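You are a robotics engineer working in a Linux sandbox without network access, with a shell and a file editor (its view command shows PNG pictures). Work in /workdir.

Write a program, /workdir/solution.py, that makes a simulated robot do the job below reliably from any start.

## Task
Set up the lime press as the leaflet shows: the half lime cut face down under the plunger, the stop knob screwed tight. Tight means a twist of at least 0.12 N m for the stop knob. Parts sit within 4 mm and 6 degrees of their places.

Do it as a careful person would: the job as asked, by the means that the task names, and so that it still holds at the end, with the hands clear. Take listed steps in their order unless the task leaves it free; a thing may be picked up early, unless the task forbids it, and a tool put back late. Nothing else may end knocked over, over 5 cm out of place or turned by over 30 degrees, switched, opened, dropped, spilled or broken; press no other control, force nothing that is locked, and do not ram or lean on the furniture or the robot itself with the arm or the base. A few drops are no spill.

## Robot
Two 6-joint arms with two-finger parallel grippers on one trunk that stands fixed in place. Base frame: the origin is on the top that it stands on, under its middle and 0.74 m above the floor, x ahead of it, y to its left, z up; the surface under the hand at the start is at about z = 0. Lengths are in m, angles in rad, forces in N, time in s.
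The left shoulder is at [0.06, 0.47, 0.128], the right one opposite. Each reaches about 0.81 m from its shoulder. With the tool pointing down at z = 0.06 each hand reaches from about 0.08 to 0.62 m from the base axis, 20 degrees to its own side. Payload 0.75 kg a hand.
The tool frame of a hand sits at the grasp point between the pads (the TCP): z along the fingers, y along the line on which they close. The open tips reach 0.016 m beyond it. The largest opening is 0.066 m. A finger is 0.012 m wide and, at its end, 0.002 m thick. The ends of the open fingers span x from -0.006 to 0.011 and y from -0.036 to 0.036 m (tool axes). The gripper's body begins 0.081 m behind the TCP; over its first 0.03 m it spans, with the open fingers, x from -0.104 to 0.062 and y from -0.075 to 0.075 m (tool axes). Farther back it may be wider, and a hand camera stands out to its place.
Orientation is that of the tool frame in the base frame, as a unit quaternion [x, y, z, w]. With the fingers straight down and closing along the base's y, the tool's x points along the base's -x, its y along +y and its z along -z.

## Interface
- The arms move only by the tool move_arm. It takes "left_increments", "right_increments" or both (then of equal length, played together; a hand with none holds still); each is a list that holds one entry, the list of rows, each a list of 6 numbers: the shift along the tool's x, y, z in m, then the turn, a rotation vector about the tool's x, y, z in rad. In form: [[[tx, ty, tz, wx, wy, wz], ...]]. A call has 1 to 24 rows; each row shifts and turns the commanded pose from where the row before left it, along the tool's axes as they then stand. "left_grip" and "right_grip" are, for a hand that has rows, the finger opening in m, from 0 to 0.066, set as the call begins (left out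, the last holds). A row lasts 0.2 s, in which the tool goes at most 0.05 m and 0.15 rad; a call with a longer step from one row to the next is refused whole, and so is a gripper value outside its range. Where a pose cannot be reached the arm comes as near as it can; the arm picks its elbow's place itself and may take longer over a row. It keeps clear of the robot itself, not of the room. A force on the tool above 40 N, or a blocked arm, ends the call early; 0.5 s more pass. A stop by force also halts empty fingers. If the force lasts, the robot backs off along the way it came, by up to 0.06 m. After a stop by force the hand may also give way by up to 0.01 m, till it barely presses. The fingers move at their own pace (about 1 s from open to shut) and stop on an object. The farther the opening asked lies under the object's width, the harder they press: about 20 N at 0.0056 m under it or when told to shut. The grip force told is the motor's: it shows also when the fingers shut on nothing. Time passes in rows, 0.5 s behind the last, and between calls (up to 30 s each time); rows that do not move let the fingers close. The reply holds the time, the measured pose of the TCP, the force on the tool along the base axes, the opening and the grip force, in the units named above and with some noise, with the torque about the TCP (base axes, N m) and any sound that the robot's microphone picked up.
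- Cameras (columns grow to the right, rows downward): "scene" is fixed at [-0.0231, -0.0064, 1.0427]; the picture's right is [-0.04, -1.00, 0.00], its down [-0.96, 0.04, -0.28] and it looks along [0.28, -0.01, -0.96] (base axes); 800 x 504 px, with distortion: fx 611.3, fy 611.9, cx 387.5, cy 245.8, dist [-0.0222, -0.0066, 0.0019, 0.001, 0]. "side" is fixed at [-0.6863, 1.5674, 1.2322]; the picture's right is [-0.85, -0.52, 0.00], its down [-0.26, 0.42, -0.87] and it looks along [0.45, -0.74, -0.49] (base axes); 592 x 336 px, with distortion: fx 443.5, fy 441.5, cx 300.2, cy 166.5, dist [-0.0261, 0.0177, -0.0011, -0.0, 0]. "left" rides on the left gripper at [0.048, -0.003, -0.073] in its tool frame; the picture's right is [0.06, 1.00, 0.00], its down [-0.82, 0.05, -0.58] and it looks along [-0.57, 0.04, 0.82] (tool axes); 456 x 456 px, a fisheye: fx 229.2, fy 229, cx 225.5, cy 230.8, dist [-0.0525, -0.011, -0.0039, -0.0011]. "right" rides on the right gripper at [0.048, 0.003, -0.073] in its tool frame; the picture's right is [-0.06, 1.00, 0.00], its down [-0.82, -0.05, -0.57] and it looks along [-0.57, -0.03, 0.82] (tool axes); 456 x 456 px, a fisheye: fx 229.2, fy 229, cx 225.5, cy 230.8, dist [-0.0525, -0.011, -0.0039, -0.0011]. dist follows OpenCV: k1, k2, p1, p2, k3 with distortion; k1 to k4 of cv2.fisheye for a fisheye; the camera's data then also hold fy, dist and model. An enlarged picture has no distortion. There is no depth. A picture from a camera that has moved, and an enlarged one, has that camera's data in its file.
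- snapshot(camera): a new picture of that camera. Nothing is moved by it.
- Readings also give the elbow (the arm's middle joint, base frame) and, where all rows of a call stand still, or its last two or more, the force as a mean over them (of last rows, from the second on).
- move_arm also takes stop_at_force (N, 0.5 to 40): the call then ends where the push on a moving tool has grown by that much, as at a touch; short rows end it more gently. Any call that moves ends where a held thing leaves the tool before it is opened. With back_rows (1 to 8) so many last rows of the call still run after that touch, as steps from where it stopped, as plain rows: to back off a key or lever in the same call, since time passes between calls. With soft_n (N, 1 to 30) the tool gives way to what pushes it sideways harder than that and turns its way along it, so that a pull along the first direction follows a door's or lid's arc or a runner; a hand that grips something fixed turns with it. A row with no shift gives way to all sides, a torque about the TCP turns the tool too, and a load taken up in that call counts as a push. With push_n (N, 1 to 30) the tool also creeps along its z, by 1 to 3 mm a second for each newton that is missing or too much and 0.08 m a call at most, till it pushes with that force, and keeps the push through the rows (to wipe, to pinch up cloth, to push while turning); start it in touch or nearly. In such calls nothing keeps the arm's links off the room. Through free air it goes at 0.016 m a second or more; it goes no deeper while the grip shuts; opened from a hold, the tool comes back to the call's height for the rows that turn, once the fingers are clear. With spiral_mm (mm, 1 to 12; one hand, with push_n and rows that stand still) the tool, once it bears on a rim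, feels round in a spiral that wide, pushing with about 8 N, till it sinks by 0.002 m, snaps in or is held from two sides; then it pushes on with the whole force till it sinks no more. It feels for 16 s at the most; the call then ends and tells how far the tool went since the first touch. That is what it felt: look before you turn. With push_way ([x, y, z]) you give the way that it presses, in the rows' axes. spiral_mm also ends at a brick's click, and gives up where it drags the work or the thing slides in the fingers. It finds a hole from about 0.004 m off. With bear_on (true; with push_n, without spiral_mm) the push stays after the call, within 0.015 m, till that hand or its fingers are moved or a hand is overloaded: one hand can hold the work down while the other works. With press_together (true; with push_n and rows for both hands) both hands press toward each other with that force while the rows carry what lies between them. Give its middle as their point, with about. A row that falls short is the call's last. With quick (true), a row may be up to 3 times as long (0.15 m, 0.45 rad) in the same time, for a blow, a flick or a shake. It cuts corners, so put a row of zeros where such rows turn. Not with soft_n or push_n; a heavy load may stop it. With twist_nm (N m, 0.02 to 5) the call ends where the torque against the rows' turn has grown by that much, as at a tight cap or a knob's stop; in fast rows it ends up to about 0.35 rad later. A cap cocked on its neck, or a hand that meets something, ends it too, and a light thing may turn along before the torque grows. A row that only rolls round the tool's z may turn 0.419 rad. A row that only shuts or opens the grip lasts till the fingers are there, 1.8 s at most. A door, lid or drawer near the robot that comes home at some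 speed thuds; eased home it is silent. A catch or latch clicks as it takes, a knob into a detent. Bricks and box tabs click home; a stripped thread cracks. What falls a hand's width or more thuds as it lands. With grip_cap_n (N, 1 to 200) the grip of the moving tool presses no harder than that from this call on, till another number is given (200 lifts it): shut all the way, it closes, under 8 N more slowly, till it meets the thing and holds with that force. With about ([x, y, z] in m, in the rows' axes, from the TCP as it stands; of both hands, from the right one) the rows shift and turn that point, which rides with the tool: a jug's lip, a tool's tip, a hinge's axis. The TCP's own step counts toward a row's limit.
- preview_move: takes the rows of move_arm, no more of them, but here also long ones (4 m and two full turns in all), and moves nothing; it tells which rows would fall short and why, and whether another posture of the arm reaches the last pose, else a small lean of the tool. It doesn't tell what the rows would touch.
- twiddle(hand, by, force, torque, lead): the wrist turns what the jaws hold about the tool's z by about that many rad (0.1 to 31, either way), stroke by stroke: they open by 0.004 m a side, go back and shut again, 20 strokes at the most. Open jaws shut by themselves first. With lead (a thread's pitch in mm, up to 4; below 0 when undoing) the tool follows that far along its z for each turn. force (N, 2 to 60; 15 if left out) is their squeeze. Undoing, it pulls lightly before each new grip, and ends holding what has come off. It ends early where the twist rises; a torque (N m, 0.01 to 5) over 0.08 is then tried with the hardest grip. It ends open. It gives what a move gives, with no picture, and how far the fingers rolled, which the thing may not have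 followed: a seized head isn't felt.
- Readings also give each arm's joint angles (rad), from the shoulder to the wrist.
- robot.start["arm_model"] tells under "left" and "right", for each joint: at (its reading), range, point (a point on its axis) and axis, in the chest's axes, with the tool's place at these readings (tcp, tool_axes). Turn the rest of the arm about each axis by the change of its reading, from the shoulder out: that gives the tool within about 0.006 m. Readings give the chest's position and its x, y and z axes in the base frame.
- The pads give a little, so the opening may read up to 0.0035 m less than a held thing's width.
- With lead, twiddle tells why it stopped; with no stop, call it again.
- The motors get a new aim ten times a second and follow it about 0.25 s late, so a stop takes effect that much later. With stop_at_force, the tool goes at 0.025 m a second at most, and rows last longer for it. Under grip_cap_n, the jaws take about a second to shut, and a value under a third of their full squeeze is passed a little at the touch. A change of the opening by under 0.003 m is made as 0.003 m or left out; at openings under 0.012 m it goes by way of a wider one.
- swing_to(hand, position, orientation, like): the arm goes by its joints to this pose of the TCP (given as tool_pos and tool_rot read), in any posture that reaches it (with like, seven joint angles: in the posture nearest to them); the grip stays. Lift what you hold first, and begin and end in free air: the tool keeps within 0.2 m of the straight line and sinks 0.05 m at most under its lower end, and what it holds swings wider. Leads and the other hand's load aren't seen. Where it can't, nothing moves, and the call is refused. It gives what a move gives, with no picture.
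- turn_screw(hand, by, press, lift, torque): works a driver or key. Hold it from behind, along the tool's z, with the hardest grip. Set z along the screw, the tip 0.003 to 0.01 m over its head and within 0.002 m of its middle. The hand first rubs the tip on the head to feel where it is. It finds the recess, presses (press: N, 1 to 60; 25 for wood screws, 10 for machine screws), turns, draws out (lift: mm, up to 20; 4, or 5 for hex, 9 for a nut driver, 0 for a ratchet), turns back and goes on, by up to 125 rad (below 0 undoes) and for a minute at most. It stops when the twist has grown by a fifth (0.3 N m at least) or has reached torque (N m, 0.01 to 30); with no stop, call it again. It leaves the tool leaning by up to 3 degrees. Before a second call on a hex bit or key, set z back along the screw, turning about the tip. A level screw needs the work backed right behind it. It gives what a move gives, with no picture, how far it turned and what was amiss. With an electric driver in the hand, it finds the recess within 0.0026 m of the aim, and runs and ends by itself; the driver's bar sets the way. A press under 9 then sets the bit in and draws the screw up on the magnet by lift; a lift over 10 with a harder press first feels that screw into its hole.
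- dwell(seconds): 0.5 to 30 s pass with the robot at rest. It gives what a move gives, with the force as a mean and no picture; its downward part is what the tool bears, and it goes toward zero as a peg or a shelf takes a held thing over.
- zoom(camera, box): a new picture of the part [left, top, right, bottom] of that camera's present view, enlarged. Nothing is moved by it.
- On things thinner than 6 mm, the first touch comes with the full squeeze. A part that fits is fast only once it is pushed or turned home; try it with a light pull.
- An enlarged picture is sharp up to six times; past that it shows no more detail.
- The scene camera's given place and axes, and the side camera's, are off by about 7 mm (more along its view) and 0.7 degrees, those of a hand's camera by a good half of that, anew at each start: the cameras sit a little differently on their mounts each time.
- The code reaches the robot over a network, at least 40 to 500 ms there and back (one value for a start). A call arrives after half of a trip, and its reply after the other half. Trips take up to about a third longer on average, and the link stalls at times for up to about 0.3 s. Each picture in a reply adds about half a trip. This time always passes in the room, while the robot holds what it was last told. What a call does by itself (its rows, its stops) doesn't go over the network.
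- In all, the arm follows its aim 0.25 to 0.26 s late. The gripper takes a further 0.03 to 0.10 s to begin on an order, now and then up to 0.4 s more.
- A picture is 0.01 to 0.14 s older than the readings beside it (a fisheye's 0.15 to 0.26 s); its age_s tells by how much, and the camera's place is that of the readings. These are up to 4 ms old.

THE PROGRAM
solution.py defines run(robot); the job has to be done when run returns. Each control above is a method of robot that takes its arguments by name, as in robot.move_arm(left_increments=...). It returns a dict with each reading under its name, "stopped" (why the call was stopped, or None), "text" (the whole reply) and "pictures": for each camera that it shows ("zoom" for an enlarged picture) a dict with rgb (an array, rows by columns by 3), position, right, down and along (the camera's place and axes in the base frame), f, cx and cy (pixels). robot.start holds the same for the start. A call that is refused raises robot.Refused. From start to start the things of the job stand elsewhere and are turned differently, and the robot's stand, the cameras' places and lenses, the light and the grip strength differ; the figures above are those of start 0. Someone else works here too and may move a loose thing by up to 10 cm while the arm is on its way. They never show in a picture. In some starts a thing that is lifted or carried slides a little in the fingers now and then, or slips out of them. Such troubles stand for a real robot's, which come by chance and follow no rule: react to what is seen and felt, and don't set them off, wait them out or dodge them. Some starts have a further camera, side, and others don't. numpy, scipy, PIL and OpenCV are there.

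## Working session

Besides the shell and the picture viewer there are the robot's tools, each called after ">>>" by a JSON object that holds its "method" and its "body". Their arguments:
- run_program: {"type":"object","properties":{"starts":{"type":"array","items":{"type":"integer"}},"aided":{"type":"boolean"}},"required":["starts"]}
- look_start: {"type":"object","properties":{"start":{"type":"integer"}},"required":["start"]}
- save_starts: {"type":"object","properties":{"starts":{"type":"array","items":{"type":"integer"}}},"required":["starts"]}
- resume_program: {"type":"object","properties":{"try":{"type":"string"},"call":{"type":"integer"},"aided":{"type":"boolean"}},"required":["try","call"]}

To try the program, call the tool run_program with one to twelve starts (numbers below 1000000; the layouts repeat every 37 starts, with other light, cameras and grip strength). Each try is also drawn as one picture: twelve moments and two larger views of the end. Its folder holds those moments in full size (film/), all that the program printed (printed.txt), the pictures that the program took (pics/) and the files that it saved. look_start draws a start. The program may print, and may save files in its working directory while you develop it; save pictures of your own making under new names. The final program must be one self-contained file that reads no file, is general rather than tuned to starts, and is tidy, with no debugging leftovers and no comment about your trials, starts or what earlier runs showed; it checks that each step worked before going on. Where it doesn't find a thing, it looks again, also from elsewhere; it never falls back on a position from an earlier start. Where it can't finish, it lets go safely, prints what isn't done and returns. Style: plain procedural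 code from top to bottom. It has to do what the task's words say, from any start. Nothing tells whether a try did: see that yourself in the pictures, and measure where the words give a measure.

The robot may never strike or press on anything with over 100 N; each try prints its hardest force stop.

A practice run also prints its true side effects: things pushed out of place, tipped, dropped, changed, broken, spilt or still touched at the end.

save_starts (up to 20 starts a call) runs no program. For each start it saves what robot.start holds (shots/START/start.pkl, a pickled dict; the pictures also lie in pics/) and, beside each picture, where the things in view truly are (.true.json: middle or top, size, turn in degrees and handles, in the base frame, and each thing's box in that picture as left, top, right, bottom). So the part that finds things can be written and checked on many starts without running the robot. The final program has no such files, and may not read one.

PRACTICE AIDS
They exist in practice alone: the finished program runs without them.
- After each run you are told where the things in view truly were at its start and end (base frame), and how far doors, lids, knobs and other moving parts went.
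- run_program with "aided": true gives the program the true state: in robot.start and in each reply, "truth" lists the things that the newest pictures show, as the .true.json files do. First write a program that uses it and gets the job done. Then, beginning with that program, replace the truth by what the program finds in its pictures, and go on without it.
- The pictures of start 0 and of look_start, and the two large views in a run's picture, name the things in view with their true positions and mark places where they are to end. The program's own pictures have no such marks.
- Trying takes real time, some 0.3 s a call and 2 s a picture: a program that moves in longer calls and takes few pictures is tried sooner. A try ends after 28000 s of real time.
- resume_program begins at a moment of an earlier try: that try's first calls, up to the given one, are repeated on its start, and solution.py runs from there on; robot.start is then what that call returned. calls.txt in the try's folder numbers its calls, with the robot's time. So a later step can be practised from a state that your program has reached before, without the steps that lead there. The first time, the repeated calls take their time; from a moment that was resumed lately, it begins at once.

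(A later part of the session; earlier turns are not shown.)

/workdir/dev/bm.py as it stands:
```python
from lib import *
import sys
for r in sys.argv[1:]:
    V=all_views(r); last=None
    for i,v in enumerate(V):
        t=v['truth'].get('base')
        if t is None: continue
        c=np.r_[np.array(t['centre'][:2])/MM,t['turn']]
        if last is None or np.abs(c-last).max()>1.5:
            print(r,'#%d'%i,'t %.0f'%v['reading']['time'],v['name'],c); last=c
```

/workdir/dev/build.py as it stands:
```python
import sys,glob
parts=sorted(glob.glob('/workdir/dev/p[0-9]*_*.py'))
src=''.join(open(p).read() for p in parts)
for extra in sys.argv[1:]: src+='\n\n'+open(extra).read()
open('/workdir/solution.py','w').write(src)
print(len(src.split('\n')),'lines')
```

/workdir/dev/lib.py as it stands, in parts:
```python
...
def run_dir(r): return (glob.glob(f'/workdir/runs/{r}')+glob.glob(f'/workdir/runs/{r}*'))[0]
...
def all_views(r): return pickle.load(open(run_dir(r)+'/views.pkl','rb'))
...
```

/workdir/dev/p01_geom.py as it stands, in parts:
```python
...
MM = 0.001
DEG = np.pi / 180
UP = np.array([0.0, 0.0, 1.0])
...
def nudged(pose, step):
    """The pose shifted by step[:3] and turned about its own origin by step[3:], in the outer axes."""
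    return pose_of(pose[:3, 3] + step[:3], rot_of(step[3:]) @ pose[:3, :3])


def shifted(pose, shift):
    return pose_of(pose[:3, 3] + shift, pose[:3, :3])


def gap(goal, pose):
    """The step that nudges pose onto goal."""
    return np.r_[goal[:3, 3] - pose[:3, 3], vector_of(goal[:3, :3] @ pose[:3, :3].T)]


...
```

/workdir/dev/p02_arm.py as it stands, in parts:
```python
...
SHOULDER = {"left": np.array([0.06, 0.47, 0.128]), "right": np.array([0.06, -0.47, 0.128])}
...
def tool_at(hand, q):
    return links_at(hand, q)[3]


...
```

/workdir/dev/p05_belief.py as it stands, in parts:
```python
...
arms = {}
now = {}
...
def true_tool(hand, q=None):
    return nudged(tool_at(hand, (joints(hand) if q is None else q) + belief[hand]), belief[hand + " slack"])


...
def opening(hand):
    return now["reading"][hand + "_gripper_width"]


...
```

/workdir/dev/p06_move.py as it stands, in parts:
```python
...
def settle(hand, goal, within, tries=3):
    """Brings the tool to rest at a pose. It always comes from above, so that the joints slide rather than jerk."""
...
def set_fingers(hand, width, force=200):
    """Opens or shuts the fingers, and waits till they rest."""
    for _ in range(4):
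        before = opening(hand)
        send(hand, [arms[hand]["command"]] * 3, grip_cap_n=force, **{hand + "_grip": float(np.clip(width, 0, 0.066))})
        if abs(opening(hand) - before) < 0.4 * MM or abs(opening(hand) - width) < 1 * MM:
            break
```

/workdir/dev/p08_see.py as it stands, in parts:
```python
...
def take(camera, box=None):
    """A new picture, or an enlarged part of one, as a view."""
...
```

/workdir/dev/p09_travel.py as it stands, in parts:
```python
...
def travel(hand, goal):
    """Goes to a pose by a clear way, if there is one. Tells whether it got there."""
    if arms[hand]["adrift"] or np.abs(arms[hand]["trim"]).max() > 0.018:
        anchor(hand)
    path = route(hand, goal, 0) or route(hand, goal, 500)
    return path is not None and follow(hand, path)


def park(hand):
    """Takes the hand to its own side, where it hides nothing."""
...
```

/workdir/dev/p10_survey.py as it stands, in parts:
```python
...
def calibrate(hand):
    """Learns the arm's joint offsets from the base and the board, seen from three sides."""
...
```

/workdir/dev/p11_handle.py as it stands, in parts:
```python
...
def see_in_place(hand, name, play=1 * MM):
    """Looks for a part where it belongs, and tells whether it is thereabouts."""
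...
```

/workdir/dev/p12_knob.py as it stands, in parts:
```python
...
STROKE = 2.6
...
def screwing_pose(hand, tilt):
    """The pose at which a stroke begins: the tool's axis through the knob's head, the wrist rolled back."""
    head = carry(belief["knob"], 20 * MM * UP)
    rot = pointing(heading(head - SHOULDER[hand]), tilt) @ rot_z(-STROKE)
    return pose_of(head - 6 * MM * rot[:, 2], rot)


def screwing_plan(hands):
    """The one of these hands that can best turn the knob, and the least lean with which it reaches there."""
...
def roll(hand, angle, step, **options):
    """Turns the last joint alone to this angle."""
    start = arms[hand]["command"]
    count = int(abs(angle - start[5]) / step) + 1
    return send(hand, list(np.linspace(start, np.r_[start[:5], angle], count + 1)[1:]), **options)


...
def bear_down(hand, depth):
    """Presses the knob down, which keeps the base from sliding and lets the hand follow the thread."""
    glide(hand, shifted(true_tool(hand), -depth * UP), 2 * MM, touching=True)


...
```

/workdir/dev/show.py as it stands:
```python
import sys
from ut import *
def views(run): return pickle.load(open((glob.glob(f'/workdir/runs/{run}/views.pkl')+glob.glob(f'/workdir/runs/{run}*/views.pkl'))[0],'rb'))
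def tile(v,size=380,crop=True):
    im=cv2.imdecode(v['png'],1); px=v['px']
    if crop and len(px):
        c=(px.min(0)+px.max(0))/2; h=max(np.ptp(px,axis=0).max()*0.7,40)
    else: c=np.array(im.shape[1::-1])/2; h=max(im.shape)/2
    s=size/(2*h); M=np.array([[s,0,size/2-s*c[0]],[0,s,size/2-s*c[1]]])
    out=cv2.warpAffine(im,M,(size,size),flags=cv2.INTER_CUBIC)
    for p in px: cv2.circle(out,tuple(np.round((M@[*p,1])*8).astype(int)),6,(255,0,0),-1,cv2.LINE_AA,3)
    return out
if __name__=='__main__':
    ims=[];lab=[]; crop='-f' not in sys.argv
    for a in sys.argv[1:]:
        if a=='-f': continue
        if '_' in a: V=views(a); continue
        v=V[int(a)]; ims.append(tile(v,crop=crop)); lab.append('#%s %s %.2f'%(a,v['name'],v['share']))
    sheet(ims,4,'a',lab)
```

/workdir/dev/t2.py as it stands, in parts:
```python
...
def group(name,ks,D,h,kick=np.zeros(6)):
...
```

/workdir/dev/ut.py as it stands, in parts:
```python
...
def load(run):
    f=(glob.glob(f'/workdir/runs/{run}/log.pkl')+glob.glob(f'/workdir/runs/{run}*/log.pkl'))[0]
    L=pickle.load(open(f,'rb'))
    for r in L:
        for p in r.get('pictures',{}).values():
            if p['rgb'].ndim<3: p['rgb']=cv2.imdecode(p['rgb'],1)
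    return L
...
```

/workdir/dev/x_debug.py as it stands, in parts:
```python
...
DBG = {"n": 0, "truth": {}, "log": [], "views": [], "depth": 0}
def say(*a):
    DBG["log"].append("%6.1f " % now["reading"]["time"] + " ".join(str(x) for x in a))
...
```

```bash
cd /workdir/dev && python3 - <<'E'
from lib import *
print(all_views('040_start72')[-1]['truth']['base'])
E
./L 040_start72 700 1265 "grip_knob|see_in|STOPPED|wring|set_fingers|settle|fit left|travel|take_stock"
```

```text
{'name': 'lime press base', 'centre': [0.205, 0.032, 0.092], 'size': [0.175, 0.115, 0.183], 'yaw': -61.0, 'tilt': 0, 'foot_top_z': [0.0, 0.183]}
 700.8 c283 set_fingers left 42.0 -> 41.8 F 0.0 
 710.6 #147 c286 fit left base share 0.70 n 148 step [-3.6 -1.2 -0.3] [-0.1 0.1 -2.5] | vs truth [9.4 1.7 -0.8] tilt 0.1/0.0
 710.6 #148 c287 fit left knob share 0.84 n 88 step [-1.5 -0.4 0.6] [0. -0.2 -0.1] | vs truth [9.4 0.5 -0.1] tilt 0.2/0.0
 710.6 c287 see_in_place left knob True 
 719.7 c290 settle left True miss [0.9 -1.5 -2. ] [0.2 0.3 -0. ] at [287.5 20.1 203.7] F [7.5, -16.0, 5.2] 
 723.8 c292 set_fingers left 0.0 -> 26.8 F 9.9 
 723.8 c292 grip_knob left True bottom 175.7 base [295.2 83.8] -95.0 
 768.5 c310 set_fingers left 42.0 -> 41.8 F 0.7 
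 778.2 #149 c313 fit left base share 0.43 n 137 step [0.8 -2.1 -0.1] [-0.1 -0.1 0.5] | vs truth [15.8 0.8 -0.6] tilt 0.1/0.0
 778.2 #150 c314 fit left knob share 0.42 n 102 step [-5. 4.6 0.4] [-0.1 -0.1 -0.1] | vs truth [15.5 6.5 0.7] tilt 0.1/0.0
 778.2 c314 see_in_place left knob False 
 778.2 c314 grip_knob left False bottom 175.3 base [295.2 83.8] -95.0 
 781.0 c315 set_fingers left 42.0 -> 41.8 F 0.3 
 796.4 c319 travel left True miss [-4. -1.6 -2.3] [0. 0.1 0.4] at [304. 431.6 382.3] F [5.1, -0.9, 5.4] 
 798.9 c321 travel True miss [1. -0.2 -0.2] [0.1 -0. 0.1] at [299. -429.8 380.2] F [0.9, 0.0, 2.4] 
 809.6 c325 travel True miss [0. -1.7 3.5] [0.2 0.3 -0.2] at [334.7 -2.4 213.6] F [-8.0, -7.7, -3.9] 
 809.6 c327 see_in_place knob False 
 824.7 c330 travel True miss [1.9 0.4 4.7] [0.4 -0.5 -0.1] at [216.1 15.2 212.5] F [0.7, 6.4, 3.1] 
 824.7 c332 see_in_place knob True 
 824.7 c333 take_stock (5s)
 835.5 c335 travel True miss [0.7 0.9 -0.7] [0.3 -0.1 0.4] at [299.3 -430.9 380.7] F [4.2, 0.5, 4.2] 
 841.8 c337 travel left True miss [0.2 0.6 2.3] [-0.4 -0.1 0.1] at [266.2 128.1 307.5] F [-3.2, 6.9, -6.1] 
 841.8 #158 c338 fit left board share 0.80 n 53 step [-4.6 -0.7 -1.1] [0.1 0.3 -0.4] | vs truth [3.9 -2.4 -1.1] tilt 0.3/0.0
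 841.8 #159 c338 fit left board share 0.89 n 53 step [-0.8 0.2 -0.4] [0. 0.1 -0. ] | vs truth [7.4 -1.6 -0.4] tilt 0.1/0.0
 841.8 #160 c338 fit left base share 0.68 n 176 step [-1.7 -1.4 -0.1] [-0.1 0.1 0.1] | vs truth [7.9 -0.2 -0.6] tilt 0.1/0.0
 841.8 #161 c338 fit left base share 0.71 n 174 step [-0.3 -0.3 -0.1] [-0. 0. -0.] | vs truth [8.2 0.2 -0.5] tilt 0.0/0.0
 852.6 c340 travel left True miss [1.3 0.8 -0.7] [0.1 -0.9 0.1] at [176.2 83.7 197.2] F [-0.1, -8.6, 1.4] 
 852.6 #162 c341 fit left board share 0.97 n 64 step [1.4 1.4 -1.2] [0.2 0. 0.1] | vs truth [9.5 -0.3 -1.2] tilt 0.2/0.0
 852.6 #163 c341 fit left base share 0.74 n 305 step [0.8 -1.4 -0.1] [0. 0. -0.1] | vs truth [9. -1.2 -0.6] tilt 0.0/0.0
 871.2 c344 travel left True miss [0.2 -0.9 2.3] [-0.9 0.2 -0.2] at [346.3 175.9 194.1] F [-7.0, 3.8, -2.6] 
 871.2 #164 c345 fit left board share 0.97 n 64 step [-2.1 -0.5 0.8] [-0.1 0.1 -0.2] | vs truth [6. -2. 0.7] tilt 0.1/0.0
 871.2 #165 c345 fit left base share 0.77 n 258 step [-2.1 -0.7 0. ] [-0. 0.1 -0. ] | vs truth [6.4 -1.1 -0.5] tilt 0.1/0.0
 873.7 c346 set_fingers left 42.0 -> 41.8 F 0.0 
 898.6 c350 travel left True miss [1.8 0.9 2.1] [-0.2 -0.7 0.4] at [275.8 15.8 225.3] F [7.2, -16.4, 6.2] (5s)
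 898.6 #166 c351 fit left base share 0.85 n 140 step [1.5 1.4 -0.3] [0.1 -0. -0.2] | vs truth [9.5 0.3 -0.7] tilt 0.1/0.0
 898.6 #167 c352 fit left knob share 0.84 n 99 step [-0.3 0.7 -0.1] [-0.2 -0.1 -0. ] | vs truth [8.6 0.3 0.2] tilt 0.2/0.0
 898.6 c352 see_in_place left knob True 
 907.6 c355 settle left True miss [0.3 -0.7 1. ] [-0.2 -0.1 0.2] at [277.3 17.9 200.4] F [6.2, -16.0, 4.3] 
 907.6 #168 c356 fit left base share 0.79 n 141 step [0. 0.6 -0.4] [0. 0.1 0. ] | vs truth [8.8 0.7 -0.8] tilt 0.1/0.0
 907.6 #169 c357 fit left knob share 0.83 n 107 step [-0.2 0.1 -0.2] [0.1 -0. -0. ] | vs truth [8.6 0.4 0.1] tilt 0.1/0.0
 907.6 c357 see_in_place left knob True 
 907.6 c357 settle left True miss [0.4 -0.5 0.5] [-0.2 -0. 0.2] at [277.3 17.9 200.7] F [6.2, -16.0, 4.3] 
 913.3 c359 set_fingers left 0.0 -> 26.8 F 9.8 
 913.3 c359 grip_knob left True bottom 175.2 base [288.6 81.7] -99.6 
 952.4 c377 set_fingers left 42.0 -> 41.8 F 0.1 
 962.1 #170 c380 fit left base share 0.68 n 143 step [-2.5 -0.4 -0. ] [-0. 0.1 -1.5] | vs truth [9.3 1.3 -0.5] tilt 0.1/0.0
 962.1 #171 c381 fit left knob share 0.85 n 94 step [-1.1 -0. -0.4] [-0. -0.2 -0.1] | vs truth [8.8 0.3 0.9] tilt 0.2/0.0
 962.1 c381 see_in_place left knob True 
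 971.0 c384 settle left True miss [-0.9 -1.5 -1.2] [0.3 0.1 -0.3] at [273.8 18.8 202.2] F [6.5, -14.3, 4.0] 
 975.6 c386 set_fingers left 0.0 -> 26.8 F 9.5 
 975.6 c386 grip_knob left True bottom 174.9 base [286. 81.3] -101.0 
1016.5 c404 set_fingers left 42.0 -> 41.8 F 0.0 
1026.2 #172 c407 fit left base share 0.77 n 132 step [-3.6 -1.1 -0.1] [-0. 0.1 -3. ] | vs truth [9.5 0.3 -0.6] tilt 0.1/0.0
1026.2 #173 c408 fit left knob share 0.91 n 81 step [-1.3 -0.1 -1.1] [-0. -0.2 -0.1] | vs truth [8.9 0.1 1.2] tilt 0.2/0.0
1026.2 c408 see_in_place left knob True 
1034.6 c411 settle left True miss [0.9 0.2 -2.9] [0.3 0.3 -0.1] at [265. 16.9 203.3] F [5.0, -14.2, 4.4] 
1038.8 c413 set_fingers left 0.0 -> 26.8 F 10.0 
1038.8 c413 grip_knob left True bottom 174.4 base [282.3 80.4] -103.9 
1078.2 c431 set_fingers left 42.0 -> 41.8 F 0.2 
1088.0 #174 c434 fit left base share 0.75 n 130 step [-3.3 -0.3 -0.2] [-0. 0.1 -2. ] | vs truth [9.2 1.1 -0.7] tilt 0.1/0.0
1088.0 #175 c435 fit left knob share 0.86 n 94 step [-1.1 -0. -2. ] [-0. -0.2 -0.1] | vs truth [8.7 0.4 0.3] tilt 0.1/0.0
1088.0 c435 see_in_place left knob True 
1096.6 c438 settle left True miss [0.5 -0.6 -2. ] [0.2 0.2 0. ] at [260.2 17.9 201.7] F [5.7, -13.7, 4.3] 
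1101.0 c440 set_fingers left 0.0 -> 26.6 F 9.4 
1101.0 c440 grip_knob left True bottom 173.7 base [279.1 80.1] -105.7 
1132.7 STOPPED move_arm stopped in row 14 (left hand): the held thing left the tool
1141.6 c458 set_fingers left 0.0 -> 0.0 F 0.1 
1220.4 c530 wring left -0.034 q5 2.45 lag 0.011 tool [267.9 21.4 202.6] 
1222.5 c531 set_fingers left 42.0 -> 42.2 F 0.0 
1232.1 #176 c534 fit left base share 0.36 n 168 step [-2.2 -1.8 -0.2] [-0.1 0.1 0. ] | vs truth [63. 41.4 -5.6] tilt 0.1/6.0
1232.1 #177 c535 fit left knob share 0.23 n 65 step [-4.2 -2.1 -2.8] [0. -0. -0.] | vs truth [2.2 30.2 -4.5] tilt 0.1/6.0
1232.1 c535 see_in_place left knob False 
1232.1 c535 grip_knob left False bottom 175.3 base [279.1 80.1] -105.7 
1234.9 c536 set_fingers left 42.0 -> 41.1 F 0.0 
1251.1 c541 travel left True miss [1. -0.5 0.9] [0. -0.2 -0.1] at [299. 430.5 379.1] F [5.0, -1.1, 4.5] 
1253.6 c543 travel True miss [-0.6 -0.2 0.5] [-0.2 0. 0.1] at [300.6 -429.8 379.5] F [0.0, 0.4, 4.3] 
1263.5 c547 travel True miss [1.2 1.2 1.1] [0.2 0. -0. ] at [187.1 -27.2 236.9] F [-1.6, -8.0, -3.4] 
1263.5 c549 see_in_place knob True 
1263.5 c550 take_stock 
```

```bash
cd /workdir/dev && sed -i "s/t\['turn'\]\]/t['yaw'],t['tilt']]/" bm.py && python3 bm.py 040_start72 040_start78; ./L 040_start72 1096 1235 "twist|glide|STOPPED|set_fingers|TEXT" | head -60; ls ../runs/040_start72 ../runs/040_start72/film; python3 show.py -f 040_start72 145 147 149 174 176 177
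```

```text
040_start72 #0 t 14 board [291.  84. -92.   0.]
040_start72 #147 t 711 base [286.  82. -96.   0.]
040_start72 #149 t 778 base [ 280.   81. -100.    0.]
040_start72 #170 t 962 base [ 277.   80. -102.    0.]
040_start72 #172 t 1026 base [ 273.   80. -104.    0.]
040_start72 #174 t 1088 base [ 270.   79. -106.    0.]
040_start72 #176 t 1232 base [214.  37. -61.   6.]
040_start72 #178 t 1255 base [205.  32. -61.   0.]
040_start78 #0 t 10 board [206. -48.  21.   0.]
040_start78 #132 t 547 base [208. -50.  19.   0.]
040_start78 #134 t 620 base [212. -54.  15.   0.]
040_start78 #136 t 690 base [214. -56.  13.   0.]
040_start78 #138 t 756 base [216. -59.  11.   0.]
040_start78 #142 t 890 base [220. -64.   6.   0.]
040_start78 #144 t 957 base [221. -67.   4.   0.]
040_start78 #146 t 1077 base [223. -69.   2.   0.]
1101.0 c440 set_fingers left 0.0 -> 26.6 F 9.4 
1103.0 c441 glide left True miss [0.1 -0.2 -7.9] [1.1 0.3 0.1] at [260.9 17.6 200.6] F [6.4, -12.0, 6.8] 
1113.0 c445 twist left 0.056 q5 -1.31 lag -0.018 tool [261.3 17.4 200.4] 
1122.1 c449 twist left 0.073 q5 -0.02 lag -0.013 tool [260.3 17.7 200.4] 
1132.7 c453 twist left 0.063 q5 1.29 lag -0.019 tool [267.3 23. 200.2] 
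1132.7 STOPPED move_arm stopped in row 14 (left hand): the held thing left the tool
1140.0 c457 twist left -0.029 q5 2.02 lag 0.000 tool [266. 19.3 202.8] 
1141.6 c458 set_fingers left 0.0 -> 0.0 F 0.1 
1144.2 c459 glide left True miss [-1.7 -0.3 -9.5] [1. 0.3 -0.2] at [267.7 19.5 198.3] F [4.8, -11.9, 5.5] 
1150.6 c465 twist left 0.023 q5 2.05 lag 0.009 tool [267.9 20.3 198.3] 
1157.0 c471 twist left 0.020 q5 2.10 lag 0.002 tool [267.9 20.5 199.1] 
1163.5 c477 twist left 0.026 q5 2.13 lag 0.009 tool [267.9 20.8 199.6] 
1169.9 c483 twist left 0.014 q5 2.17 lag 0.005 tool [267.7 20.7 200.3] 
1176.3 c489 twist left 0.035 q5 2.21 lag 0.010 tool [267.6 21. 200.9] 
1182.8 c495 twist left 0.018 q5 2.25 lag 0.005 tool [267.7 20.9 201.6] 
1189.3 c501 twist left 0.034 q5 2.29 lag 0.008 tool [268.3 20.7 201. ] 
1195.8 c507 twist left 0.027 q5 2.34 lag 0.003 tool [267.6 20.6 202.6] 
1202.4 c513 twist left 0.038 q5 2.38 lag 0.005 tool [267.6 21. 203.1] 
1208.9 c519 twist left 0.008 q5 2.41 lag 0.008 tool [267.9 21.2 202.8] 
1215.4 c525 twist left 0.017 q5 2.45 lag 0.011 tool [267.9 21.4 202.6] 
1220.4 c530 twist left 0.045 q5 2.45 lag 0.011 tool [267.9 21.4 202.6] 
1222.5 c531 set_fingers left 42.0 -> 42.2 F 0.0 
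1234.9 c536 set_fingers left 42.0 -> 41.1 F 0.0 
../runs/040_start72:
calls.txt
cp_bar.pkl
cp_collar.pkl
cp_glass.pkl
cp_knob.pkl
cp_lime.pkl
cp_screw.pkl
cp_screw2.pkl
cp_screw3.pkl
cp_strainer.pkl
debug.txt
film
film.png
moves.pkl
pics
printed.txt
solution.py
views.pkl

../runs/040_start72/film:
00_0s.png
01_34s.png
02_91s.png
03_139s.png
04_219s.png
05_349s.png
06_492s.png
07_755s.png
08_850s.png
09_998s.png
10_1232s.png
11_1388s.png
```

View /workdir/pics/a.png

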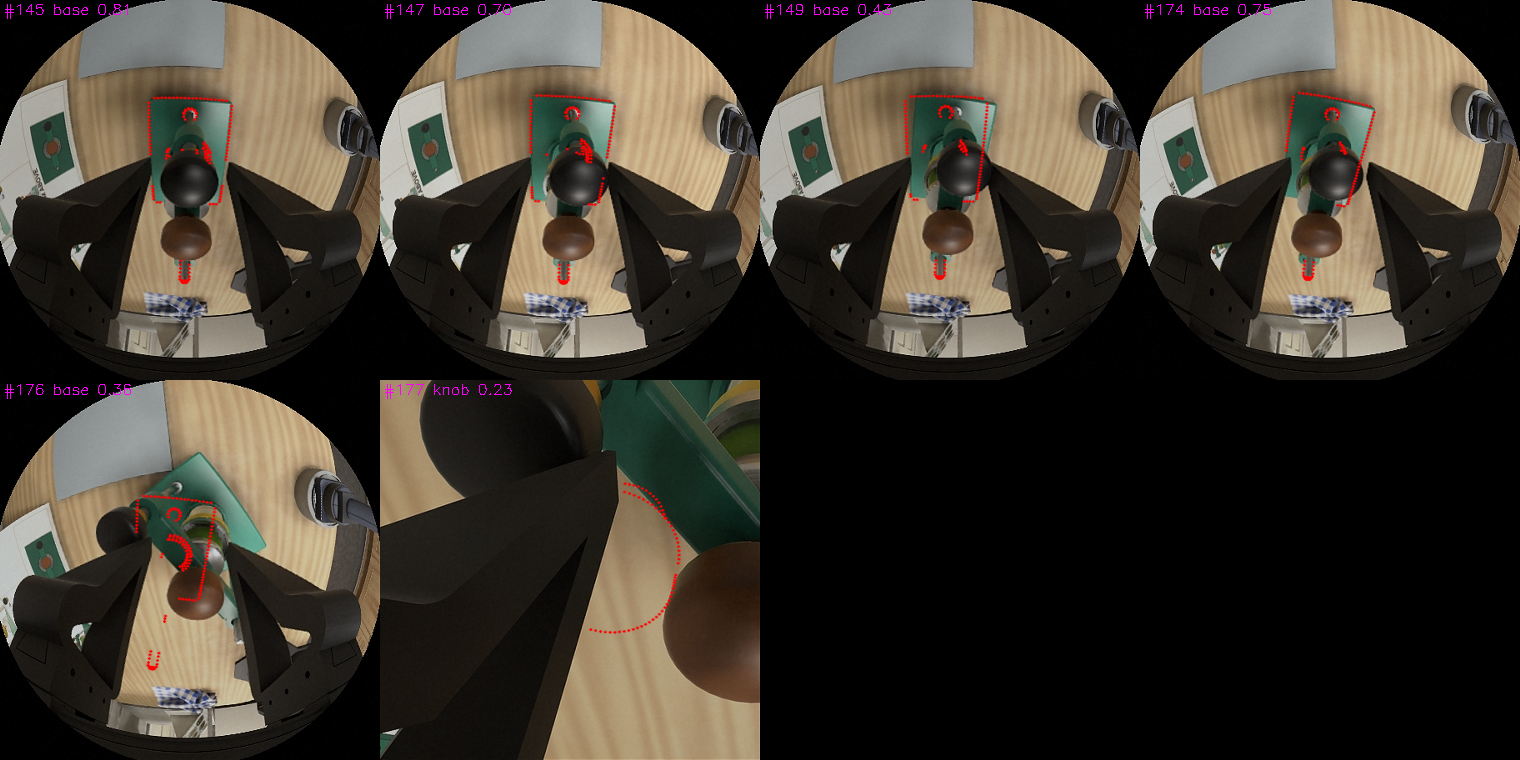

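View /workdir/runs/040_start72/film/10_1232s.png

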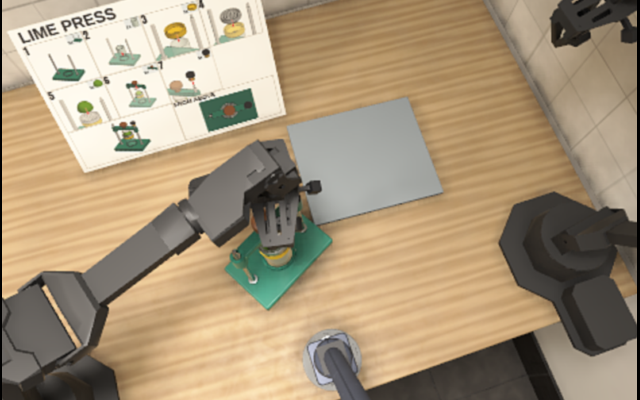

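```bash
cd /workdir/dev && cat > st.py <<'E'
from lib import *
import sys,re
for r in sys.argv[1:]:
    L=open(run_dir(r)+'/debug.txt').read().split('\n'); V=all_views(r)
    print(r,[l for l in L if 'screwing_plan' in l][-1].split()[-2:])
    num=lambda s:np.array(s.split(),float)
    idx=[i for i,l in enumerate(L) if 'grip_knob' in l and 'True' in l]
    for a,b in zip(idx,idx[1:]+[len(L)]):
        k=[int(re.search(r'#(\d+)',l).group(1)) for l in L[a-6:a] if ' knob share' in l][-1]
        se=[l for l in L[a-3:a] if ' settle ' in l][-1]; miss=num(re.search(r'miss \[(.*?)\]',se).group(1)); at=num(re.search(r'at \[(.*?)\]',se).group(1))
        gl=[num(re.search(r'at \[(.*?)\]',l).group(1))-at for l in L[a:b] if ' glide ' in l][:1]
        tw=[num(re.search(r'tool \[(.*?)\]',l).group(1))-at for l in L[a:b] if ' twist ' in l][:4]
        nx=[int(re.search(r'#(\d+)',l).group(1)) for l in L[a:b] if ' knob share' in l][:1]
        mv=(np.array(V[nx[0]]['truth']['knob']['centre'])-V[k]['truth']['knob']['centre'])/MM if nx else ''
        print('miss',miss,'F',re.search(r'F (\S+)',L[a-1]).group(1),'| bear',*gl,'|',*tw,'| knob',mv)
E
python3 st.py 040_start72 040_start78 040_start80 040_start74 | sed 's/  */ /g; s/\[ /[/g'
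```

```text
040_start72 ['right', '0']
miss [-0.1 0.7 -0.2] F 9.7 | bear [-0.1 0. 0.6] | [0.2 -0.1 0.4] [0. -0.3 0.1] [-0.2 -0.1 -0.1] [-0.2 -0.1 -0.2] | knob [0. 0. -1.]
miss [0.8 -0. 0.2] F 9.8 | bear [1.2 0.6 0.1] | [1.9 -0.1 -0.1] [-0.5 -1.3 -0.1] [-1.4 -0.7 -0.4] [-1.6 -0.4 -0.4] | knob [-2. 0. 0.]
miss [0.8 0.2 -0.6] F 10.3 | bear [1.1 1.4 -1.3] | [-1.2 -0.3 -1.6] [-5.2 -2.8 -1.5] [-6.8 -1.9 -1.8] [-7. -1.1 -2. ] | knob [-8. -1. -1.]
miss [0.9 -1.5 -2. ] F 9.9 | bear [1.1 1. 0.2] | [-4.2 -2. 0.4] [-8.5 -5.1 0.9] [-11. -4. 0.8] [-11.2 -2. 0.3] | knob [-10. -1. -1.]
miss [0.4 -0.5 0.5] F 9.8 | bear [0.5 0.5 0.3] | [0.5 -0.7 -0.2] [-3.7 -2.1 0.3] [-4.8 -1.8 0.4] [-5. -0.7 -0.2] | knob [-5. 0. -1.]
miss [-0.9 -1.5 -1.2] F 9.5 | bear [-0.3 0.3 0.1] | [-2.7 -1.5 -0.2] [-7. -3.8 -0.1] [-9.6 -3.3 -0.2] [-9.5 -1.4 -0.3] | knob [-7. 0. -1.]
miss [0.9 0.2 -2.9] F 10.0 | bear [1. 1.2 -0.7] | [0.4 0.3 -1. ] [-3.9 -1. -0.8] [-5.1 -0.6 -1. ] [-5.1 0.7 -1.1] | knob [-5. 0. 0.]
miss [0.5 -0.6 -2. ] F 9.4 | bear [0.7 -0.3 -1.1] | [1.1 -0.5 -1.3] [0.1 -0.2 -1.3] [7.1 5.1 -1.5] [5.8 1.4 1.1] | knob [3. -32. 4.]
miss [-1.8 0.8 -0.5] F 10.1 | bear [-1.8 0.7 -1. ] | [-2.1 0.4 -1.2] [-2.1 0.1 -1.2] [-2.1 0.1 -1.2] [-2.2 0.1 -1.2] | knob [0. 0. 0.]
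miss [-0.5 0. -4. ] F 9.7 | bear [-0.5 -0.4 0.1] | [-0.3 -0.3 -0.1] [-0.3 -0.3 -0.2] | knob 
040_start78 ['right', '0']
miss [-1.4 0.9 1.3] F 9.8 | bear [-2. 0.2 0. ] | [-1.6 1.1 0. ] [3.3 -1.6 0.3] [3.4 -3.6 -0.3] [2.9 -4.1 -0.5] | knob [3. -4. -1.]
miss [-0.6 1.5 2.5] F 9.6 | bear [-2. 0.6 -0.7] | [0.8 -0.5 -1.2] [6. -3.1 -1.5] [7.3 -6.2 -1.6] [5.5 -7.7 -1.9] | knob [4. -7. 0.]
miss [0.6 0.9 -0.3] F 9.5 | bear [-0.2 0. -0.6] | [0.9 0.6 -0.6] [4.8 -1.6 -0.7] [5.9 -3.7 -1. ] [4.4 -5. -1.1] | knob [3. -5. -1.]
miss [0.1 0.4 -0.1] F 10.1 | bear [-1.1 -0.8 -0.3] | [0.3 -0.3 -0.4] [4.5 -2.9 -0.7] [5.9 -5.5 -0.7] [4.1 -6.9 -0.8] | knob [3. -6. -1.]
miss [1.1 0.5 -4.1] F 10.0 | bear [-0.1 -0.5 -2.4] | [1.2 -0.1 -2.2] [3.8 -0.1 -2.2] [3.9 -2. -2.6] [3. -2.8 -2.8] | knob [1. -2. -1.]
miss [1.4 -0.1 -3.1] F 9.7 | bear [-0.5 -1.7 -0.6] | [1.5 -1.8 -0.5] [6.8 -5.1 -0.3] [8.5 -8.7 -0.6] [5.9 -10.4 -0.9] | knob [3. -8. -1.]
miss [2.5 -0.3 -1.5] F 9.7 | bear [1.1 -1.6 -0.1] | [2.4 -1.8 -0.2] [6.3 -3.8 -0.2] [7.3 -6.7 -0.4] [5.6 -8.2 -0.5] | knob [2. -6. 0.]
miss [0. 1.4 -2. ] F 9.5 | bear [-0.8 0.2 -0.2] | [0. 0.9 -0.1] [3. -1.1 0.1] [3.2 -1.6 -0.1] [3. -1.8 -0.3] | knob [2. -3. -1.]
miss [0.6 -1.5 -6.1] F 9.9 | bear [1. -1.9 -0.9] | [0.9 -1.9 -0.8] [0.9 -1.9 -0.8] | knob 
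040_start80 ['left', '0']
miss [0.4 0.1 0.2] F 10.3 | bear [-0.2 1.5 0.3] | [4.6 3.8 0. ] [4.8 4.2 0.2] [3.4 5. 0. ] [3.3 6.6 0. ] | knob [4. 6. 0.]
miss [0.4 0.1 -1. ] F 10.4 | bear [0.4 1.2 -1.1] | [2.1 1.1 -1.2] [2.3 1.8 -1.4] [1.6 2.3 -1.6] [1.3 3.5 -2.2] | knob [2. 4. -1.]
miss [-0.5 -0.1 -1.6] F 10.4 | bear [-0.3 0.8 0. ] | [1.3 1.2 -0.1] [1.3 1.2 0. ] [0.6 1.8 -0.1] [0.3 2.5 -0.3] | knob [1. 2. -1.]
miss [-0.3 -0. -2.5] F 10.9 | bear [-0.2 1. -0.8] | [0.6 0.6 -1. ] [0.6 0.6 -1.2] [1.5 3.1 -1.5] [1.3 3.4 -1.6] | knob [2. 3. -1.]
miss [0.6 -0. -0.6] F 10.6 | bear [0.8 1.1 -0.7] | [2.1 0.4 -1. ] [1.8 0. -0.9] [0.8 0.8 -1.1] [0.7 2. -1.5] | knob [1. 2. -1.]
miss [-0.5 -0.1 0.9] F 10.2 | bear [-0.5 0.3 -0.6] | [0. 0.1 -0.7] [-0.4 -0.6 -0.6] [-0.9 -0.4 -0.8] [-1.1 0.1 -0.9] | knob [0. 0. -1.]
miss [-0. -0.5 0.4] F 10.9 | bear [0. 1. 0.] | [2.1 1. -0.3] [1.4 -0.2 0. ] [-0.2 0.3 -0.3] [-0.6 1.6 -0.5] | knob [1. 2. 0.]
miss [0.7 -0. -2.1] F 10.8 | bear [0.8 0.6 0.1] | [1.5 0.7 -0.4] [1.1 0.3 -0.3] [0.8 0.4 -0.2] [0.8 0.4 -0.2] | knob [0. 1. -1.]
miss [-0. -0.2 -0.1] F 10.3 | bear [-0.1 1.7 0. ] | [0. 1.7 0. ] [0. 1.7 0. ] | knob 
040_start74 ['left', '0']
miss [0. 0.8 -0.4] F 10.2 | bear [-0.3 0.2 -0.2] | [-0.5 0.6 -0.9] [-0.3 0.9 -1.4] [0. 0.6 -2.1] [0. 0.1 -2.5] | knob [0. 0. -1.]
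miss [-1. -0.5 -2. ] F 10.7 | bear [-1.2 -0.3 -1.2] | [-0.4 -0.9 -2.8] [-0.9 -1.5 -3.8] [-1.3 -1.2 -4.3] [-1.4 -0.7 -4.8] | knob [0. 0. -1.]
miss [0.1 -0.9 2. ] F 11.2 | bear [0.3 -0.1 -0.4] | [1.2 -1.4 -1.1] [0.5 -2.2 -1.8] [-0.5 -1.9 -3.5] [-0.4 -1. -3.9] | knob [0. 0. 0.]
miss [-1.2 -0.5 -0.8] F 11.0 | bear [-1.2 -0.1 -0.1] | [-0.7 -0.4 -0.8] [-1.1 -1. -1.4] [-1.6 -1. -1.7] [-1.6 -0.5 -2.1] | knob [0. 0. -1.]
miss [0.1 -0.4 1.5] F 11.2 | bear [0.4 0.1 -1.7] | [1. -0.4 -3.6] [0.5 -1.2 -4.1] [-0.3 -0.8 -4.6] [-0.4 -0.3 -5. ] | knob [0. 0. -1.]
miss [1.2 -0.3 2.3] F 11.2 | bear [1.6 0.2 -0.9] | [1.8 -0.6 -4.4] [1.6 -1. -4.9] [1. -0.9 -5.3] [0.9 -0.4 -5.7] | knob [0. 0. -1.]
miss [-1.2 -0.9 -0.1] F 10.7 | bear [-0.7 0.2 -0.2] | [-0.2 -0.7 -0.9] [-0.5 -2. -1.4] [-1.8 -1.6 -2. ] [-2. -0.6 -2.3] | knob [0. 0. -1.]
miss [0.8 -0.7 3.4] F 10.6 | bear [0.8 -0.4 -6. ] | [1.2 -0.9 -6.3] [1.4 -1. -6.6] [1.4 -1. -6.7] [1.4 -1. -6.8] | knob [0. 0. 0.]
miss [-0.2 -0.5 -1.1] F 10.6 | bear [0.1 1. -1.4] | [0.1 0.9 -1.6] [0.2 0.7 -1.9] [0.2 0.7 -2. ] | knob 
```

```bash
cd /workdir/dev && cat > st2.py <<'E'
from lib import *
import sys
r,a,b=sys.argv[1],int(sys.argv[2]),int(sys.argv[3])
M=pickle.load(open(run_dir(r)+'/moves.pkl','rb'))
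last=None
for m in M:
    if a<=m['n']<=b:
        c=m['commands'][-1] if len(m['commands']) else m['c0']
        s='n%d q5 %.2f lag %s pos-cmd %s W %s %s'%(m['n'],m['q1'][5],((c-m['q1'])*1000).round().astype(int),(np.array(m['pos'])-tool_at(m['hand'],c)[:3,3])/MM,(m['W']*[1,1,1,10,10,10]),list(m['options'].values()))
        if len(m['commands']): print(s, 'pos',np.array(m['pos'])/MM)
E
python3 st2.py 040_start72 286 313 | sed 's/  */ /g; s/\[ /[/g'; grep grip_knob ../runs/040_start78/debug.txt | head -3;  python3 st2.py 040_start78 215 245 | sed 's/  */ /g; s/\[ /[/g'
```

```text
n287 q5 -2.60 lag [1 -25 -20 0 8 -13] pos-cmd [-0.1 -0.7 -18.7] W [6.6 -11.6 3.5 1.8 1.4 0.1] [] pos [282.6 21.6 199.9]
n288 q5 -2.61 lag [5 -26 -23 1 12 -12] pos-cmd [-1.6 -2.3 -20. ] W [6.4 -14.6 4.8 2. 1.5 0.2] [] pos [283.6 21.1 201.1]
n289 q5 -2.61 lag [2 -25 -24 0 11 -10] pos-cmd [-0.3 -1.2 -19.6] W [7.5 -16. 5.2 2.2 1.9 -0.2] [] pos [282.2 21.4 202.3]
n290 q5 -2.61 lag [-1 -24 -25 0 12 -10] pos-cmd [0.9 -0.5 -19.2] W [6.3 -13.3 3.2 1.9 1.2 0.5] [12, 0.0] pos [283.4 22.1 202.7]
n291 q5 -2.61 lag [-1 -23 -26 0 13 -10] pos-cmd [0.9 -0.5 -19.2] W [6.4 -13.5 1.7 1.6 1.4 0.3] [12, 0.0] pos [283.4 22.1 202.7]
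n292 q5 -2.61 lag [-1 -21 -12 2 11 -14] pos-cmd [0.9 -1.8 -14. ] W [7.1 -15. 7.9 2.1 1.5 0. ] [] pos [283.3 22.4 202.4]
n293 q5 -1.32 lag [10 -14 -22 4 22 -3] pos-cmd [-4.4 -4.7 -13.7] W [4.7 -13.2 0.1 2.3 1.6 0.6] [np.float64(0.06694892398052031)] pos [278. 19.5 202.7]
n297 q5 -0.02 lag [18 -15 -20 11 26 -5] pos-cmd [-8.6 -7.7 -13.4] W [3.2 -12.7 0.1 -0.6 1.7 0.5] [np.float64(0.06903292997799523)] pos [273.8 16.5 203. ]
n301 q5 1.28 lag [22 -11 -27 11 22 -7] pos-cmd [-11.2 -6.6 -13.5] W [-5.4 4.5 -4.3 -3. 0.5 0. ] [np.float64(0.07023595868361424)] pos [271.2 17.6 202.9]
n305 q5 2.59 lag [22 -10 -29 7 14 -12] pos-cmd [-11.3 -4.6 -13.9] W [-0.6 -5.7 0.7 -0.8 2.3 0.4] [np.float64(0.06842799001023653)] pos [271.1 19.6 202.5]
n309 q5 2.59 lag [7 -9 -36 2 20 -14] pos-cmd [-3.9 -1. -15.2] W [-0.7 -0.3 -2. -2.5 -1.3 0.2] [200, 0.042] pos [278.5 23.2 201.2]
n310 q5 -2.58 lag [2 -9 -23 6 9 -22] pos-cmd [-2.3 -0.2 -11.4] W [1.2 -2.4 1.9 0.1 0.7 -0.2] [] pos [280.1 24. 205. ]
 493.2 c196 grip_knob right True bottom 176.8 base [203.6 -48.5] 21.1 
 561.9 c223 grip_knob right True bottom 176.5 base [205.4 -50.6] 19.5 
 634.6 c250 grip_knob right True bottom 176.3 base [208.  -53.8] 16.6 
n218 q5 -2.51 lag [3 -40 8 -1 -7 3] pos-cmd [2.4 2.5 -16.8] W [6.6 13. 4.6 -0.9 1.8 0. ] [] pos [268.1 -35.7 202.2]
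n219 q5 -2.51 lag [6 -41 5 0 -5 -1] pos-cmd [4. 1.7 -18. ] W [5.4 12.7 3.5 -1.2 1.1 0.2] [] pos [266.1 -34.5 201.2]
n220 q5 -2.51 lag [3 -38 -2 -1 2 0] pos-cmd [2.5 2.2 -18.8] W [6.2 12.4 3.4 -2. 0.1 0.1] [] pos [267.5 -35.4 200.3]
n221 q5 -2.51 lag [-1 -36 -3 -1 3 -2] pos-cmd [0.9 2.9 -18.4] W [3.2 7.5 -0.2 -1.2 1.7 0.2] [12, 0.0] pos [265.9 -34.7 200.7]
n222 q5 -2.51 lag [-1 -36 -3 -1 3 -2] pos-cmd [0.9 2.9 -18.4] W [1.9 7.4 -0.9 -1.2 1.8 -0.2] [12, 0.0] pos [265.9 -34.7 200.7]
n223 q5 -2.51 lag [0 -25 0 -4 6 -2] pos-cmd [0.8 3.2 -11.8] W [4.3 11.1 5.7 -2.2 0.5 0. ] [] pos [265.5 -34.8 199.6]
n224 q5 -1.22 lag [4 -26 1 1 7 8] pos-cmd [3.5 2.2 -12.4] W [-0.6 -0.8 -0.9 2.5 -0.5 0.7] [np.float64(0.06514605808385018)] pos [268.2 -35.8 199. ]
n228 q5 0.08 lag [15 -28 2 5 4 4] pos-cmd [8.8 -0.5 -12.6] W [6.5 7.9 2.3 -1.4 0.4 0.6] [np.float64(0.0648651649734711)] pos [273.5 -38.5 198.8]
n232 q5 1.39 lag [19 -22 -7 7 4 0] pos-cmd [9.9 -3.6 -12.9] W [6.8 8.1 5.8 -3.2 -0.2 1. ] [np.float64(0.06482517281546815)] pos [274.6 -41.6 198.5]
n236 q5 2.60 lag [17 -24 -6 6 -9 3] pos-cmd [8. -5.1 -13.1] W [1.6 -1.3 0.8 -1.2 -0.2 0.6] [np.float64(0.06414852494590377)] pos [272.7 -43.1 198.3]
n240 q5 2.61 lag [6 -23 -3 -4 -4 -6] pos-cmd [2.2 -0.5 -11.8] W [-3.4 -6.4 -2.9 0.2 -0.7 0.1] [200, 0.042] pos [266.9 -38.5 199.6]
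n241 q5 -2.59 lag [5 -22 0 -2 -3 -6] pos-cmd [2.5 0.2 -10.4] W [3. 5.9 3. -1.6 1.3 -0.1] [] pos [267.2 -37.8 201. ]
n245 q5 -2.51 lag [2 -39 8 0 -9 -2] pos-cmd [2. 2.2 -16.5] W [6.9 12.6 3.5 -1.6 1.5 0.2] [] pos [272.1 -42.4 204.4]
```

```bash
cd /workdir/dev && cat resume.py; cat yk.py | head -40; grep -n CHECKPOINT ../runs/040_start78/debug.txt ../runs/040_start72/debug.txt | grep screw
```

```text
"""resume.py RUN TAG BODY.py : builds a solution that restores a checkpoint and runs BODY's later(robot)"""
import sys,glob,base64,pickle,os
f=(glob.glob(f'/workdir/runs/{sys.argv[1]}/cp_{sys.argv[2]}.pkl')+glob.glob(f'/workdir/runs/{sys.argv[1]}*/cp_{sys.argv[2]}.pkl'))[0]
raw=open(f,'rb').read()
open('/tmp/r.py','w').write(open(sys.argv[3]).read()+'\ndef job(robot):\n    restore(robot, %r)\n    later(robot)\n'%base64.b64encode(raw))
os.system('python3 /workdir/dev/build.py /tmp/r.py /workdir/dev/x_debug.py'); print('try',f.split('/')[-2],'call',pickle.loads(raw)[0])
def rep(tag,hand="right"):
    r=now["reading"]; take(hand); k=DBG["truth"]["knob"]; b=DBG["truth"]["base"]
    say("REP",tag,"knob",k["centre"],k["yaw"],k["tilt"],"base",b["centre"][:2],b["yaw"],"tool",true_tool(hand)[:3,3]/MM,"q5 %.2f lag %.3f w %.1f"%(joints(hand)[5],arms[hand]["command"][5]-joints(hand)[5],opening(hand)/MM),"F",r[hand+"_force"],"T",r[hand+"_ft_torque"][2],(r["stopped"] or "")[:30])
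def roll(hand,to,step=0.13,**o):
    c=arms[hand]["command"]; p=c.copy(); p[5]=to
    return send(hand,list(np.linspace(c,p,int(abs(to-c[5])/step)+2)[1:]),**o)
def see_knob(hand):
    view=take(hand); look(view,"base")
    believe("knob",pose_of(carry(belief["base"],[65.2*MM,0,belief["knob"][2,3]]),belief["base"][:3,:3]),doubt_of((1.5*MM,1.5*MM,2*MM),0.3*DEG))
    tie("knob", np.diag([1, 1, 1, 0, 0, 0]) @ np.eye(len(spread))[block("base")])
    look(close_up(view,carry(belief["knob"],14*MM*UP),0.035),"knob",12)
    p=carry(inverse(true_tool(hand)),carry(belief["knob"],20*MM*UP))/MM
    say("KNOB in tool",p,"post in tool",carry(inverse(true_tool(hand))@belief["base"],[65.2*MM,0,belief["knob"][2,3]+0.02])/MM,"bottom",belief["knob"][2,3]/MM,"tool axis",true_tool(hand)[:3,2]/DEG, "q5 %.2f"%joints(hand)[5])
../runs/040_start78/debug.txt:321: 445.4 CHECKPOINT screw 180
../runs/040_start72/debug.txt:326: 456.6 CHECKPOINT screw 188
../runs/040_start72/debug.txt:430: 824.7 CHECKPOINT screw2 333
../runs/040_start72/debug.txt:543:1263.5 CHECKPOINT screw3 550
```

```bash
cd /workdir/dev && cat > y.py <<'E'
def rep(tag,hand):
    now["robot"].snapshot(camera="scene"); k=DBG["truth"]["knob"]; b=DBG["truth"]["base"]
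    return np.r_[np.array(k["centre"])/MM,k["yaw"],np.array(b["centre"][:2])/MM,b["yaw"],b["tilt"],true_tool(hand)[:3,3]/MM]
def later(robot):
    hand = screwing_plan(SHOULDER)[0]
    if hand == "left":
        park("right"); calibrate(hand)
    set_fingers(hand, 42 * MM)
    travel(hand, shifted(screwing_pose(*screwing_plan([hand])), 25 * MM * UP))
    for force, depth, lean in TRIALS:
        for _ in range(4):
            see_in_place(hand, "knob", 3 * MM)
            goal = screwing_pose(*screwing_plan([hand])); goal = nudged(goal, np.r_[0, 0, 0, lean, 0] * DEG)
            far = np.linalg.norm(gap(goal, true_tool(hand))[:3]) > 12 * MM
            settle(hand, goal, 0.9 * MM)
            if not far: break
        take(hand); a = rep("", hand)
        say("REP trial", force, depth, lean, "axis", true_tool(hand)[:2, 2] / DEG, "miss", gap(goal, true_tool(hand))[:3] / MM)
        set_fingers(hand, 0, force); bear_down(hand, depth * MM)
        for i in range(5):
            if i: roll(hand, min(arms[hand]["command"][5] + 1.3, STROKE), 0.06)
            take(hand); say("REP  ", rep("", hand) - a, "axis", true_tool(hand)[:2, 2] / DEG, "w %.1f F %.1f" % (opening(hand) / MM, now["reading"][hand + "_gripper_force"]))
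        set_fingers(hand, 42 * MM); take(hand); say("REP open", rep("", hand) - a)
        roll(hand, -STROKE, 0.13)
TRIALS = [(12, 8, (0, 0)), (12, 22, (0, 0)), (4, 8, (0, 0)), (12, 8, (2, 0)), (12, 8, (0, 2)), (12, 8, (-2, 0)), (12, 8, (0, -2))]
E
python3 resume.py 040_start78 screw y.py
```

```text
1870 lines
try 040_start78 call 180
```

>>> {"method": "resume_program", "body": {"try": "040_start78", "call": 180, "aided": true}}

```text
start 78: the program ran to its end; ended at 884 s after 210 calls; force stops 0; side effects: none; picture: runs/041_start78/film.png
truly, at the start (base frame, m): lime press base middle [0.206, -0.048, 0.092], turned 21.0 degrees; juice glass middle [0.372, -0.179, 0.035], turned 64.0 degrees; drip collar middle [0.193, -0.325, 0.021], turned -162.0 degrees; pip strainer middle [0.259, -0.522, 0.009], turned 178.0 degrees; half lime middle [0.341, -0.417, 0.023], turned -91.0 degrees; plunger bar middle [0.449, -0.4, 0.036], turned -106.0 degrees; stop knob middle [0.318, -0.329, 0.024], turned -112.0 degrees; press board middle [0.301, -0.339, 0.005], turned -87.0 degrees
truly, at the end (base frame, m): lime press base middle [0.219, -0.063, 0.092], turned 7.0 degrees; juice glass middle [0.219, -0.064, 0.048], turned 145.0 degrees; drip collar middle [0.219, -0.063, 0.082], turned 146.0 degrees; pip strainer middle [0.22, -0.064, 0.095], turned -151.0 degrees; half lime middle [0.22, -0.063, 0.112], turned -37.0 degrees; plunger bar middle [0.22, -0.063, 0.157], turned -173.0 degrees; stop knob middle [0.284, -0.055, 0.187], turned -110.0 degrees; lime press leaflet middle [0.556, 0.018, 0.133], turned -91.0 degrees; press board middle [0.301, -0.339, 0.005], turned -87.0 degrees
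```

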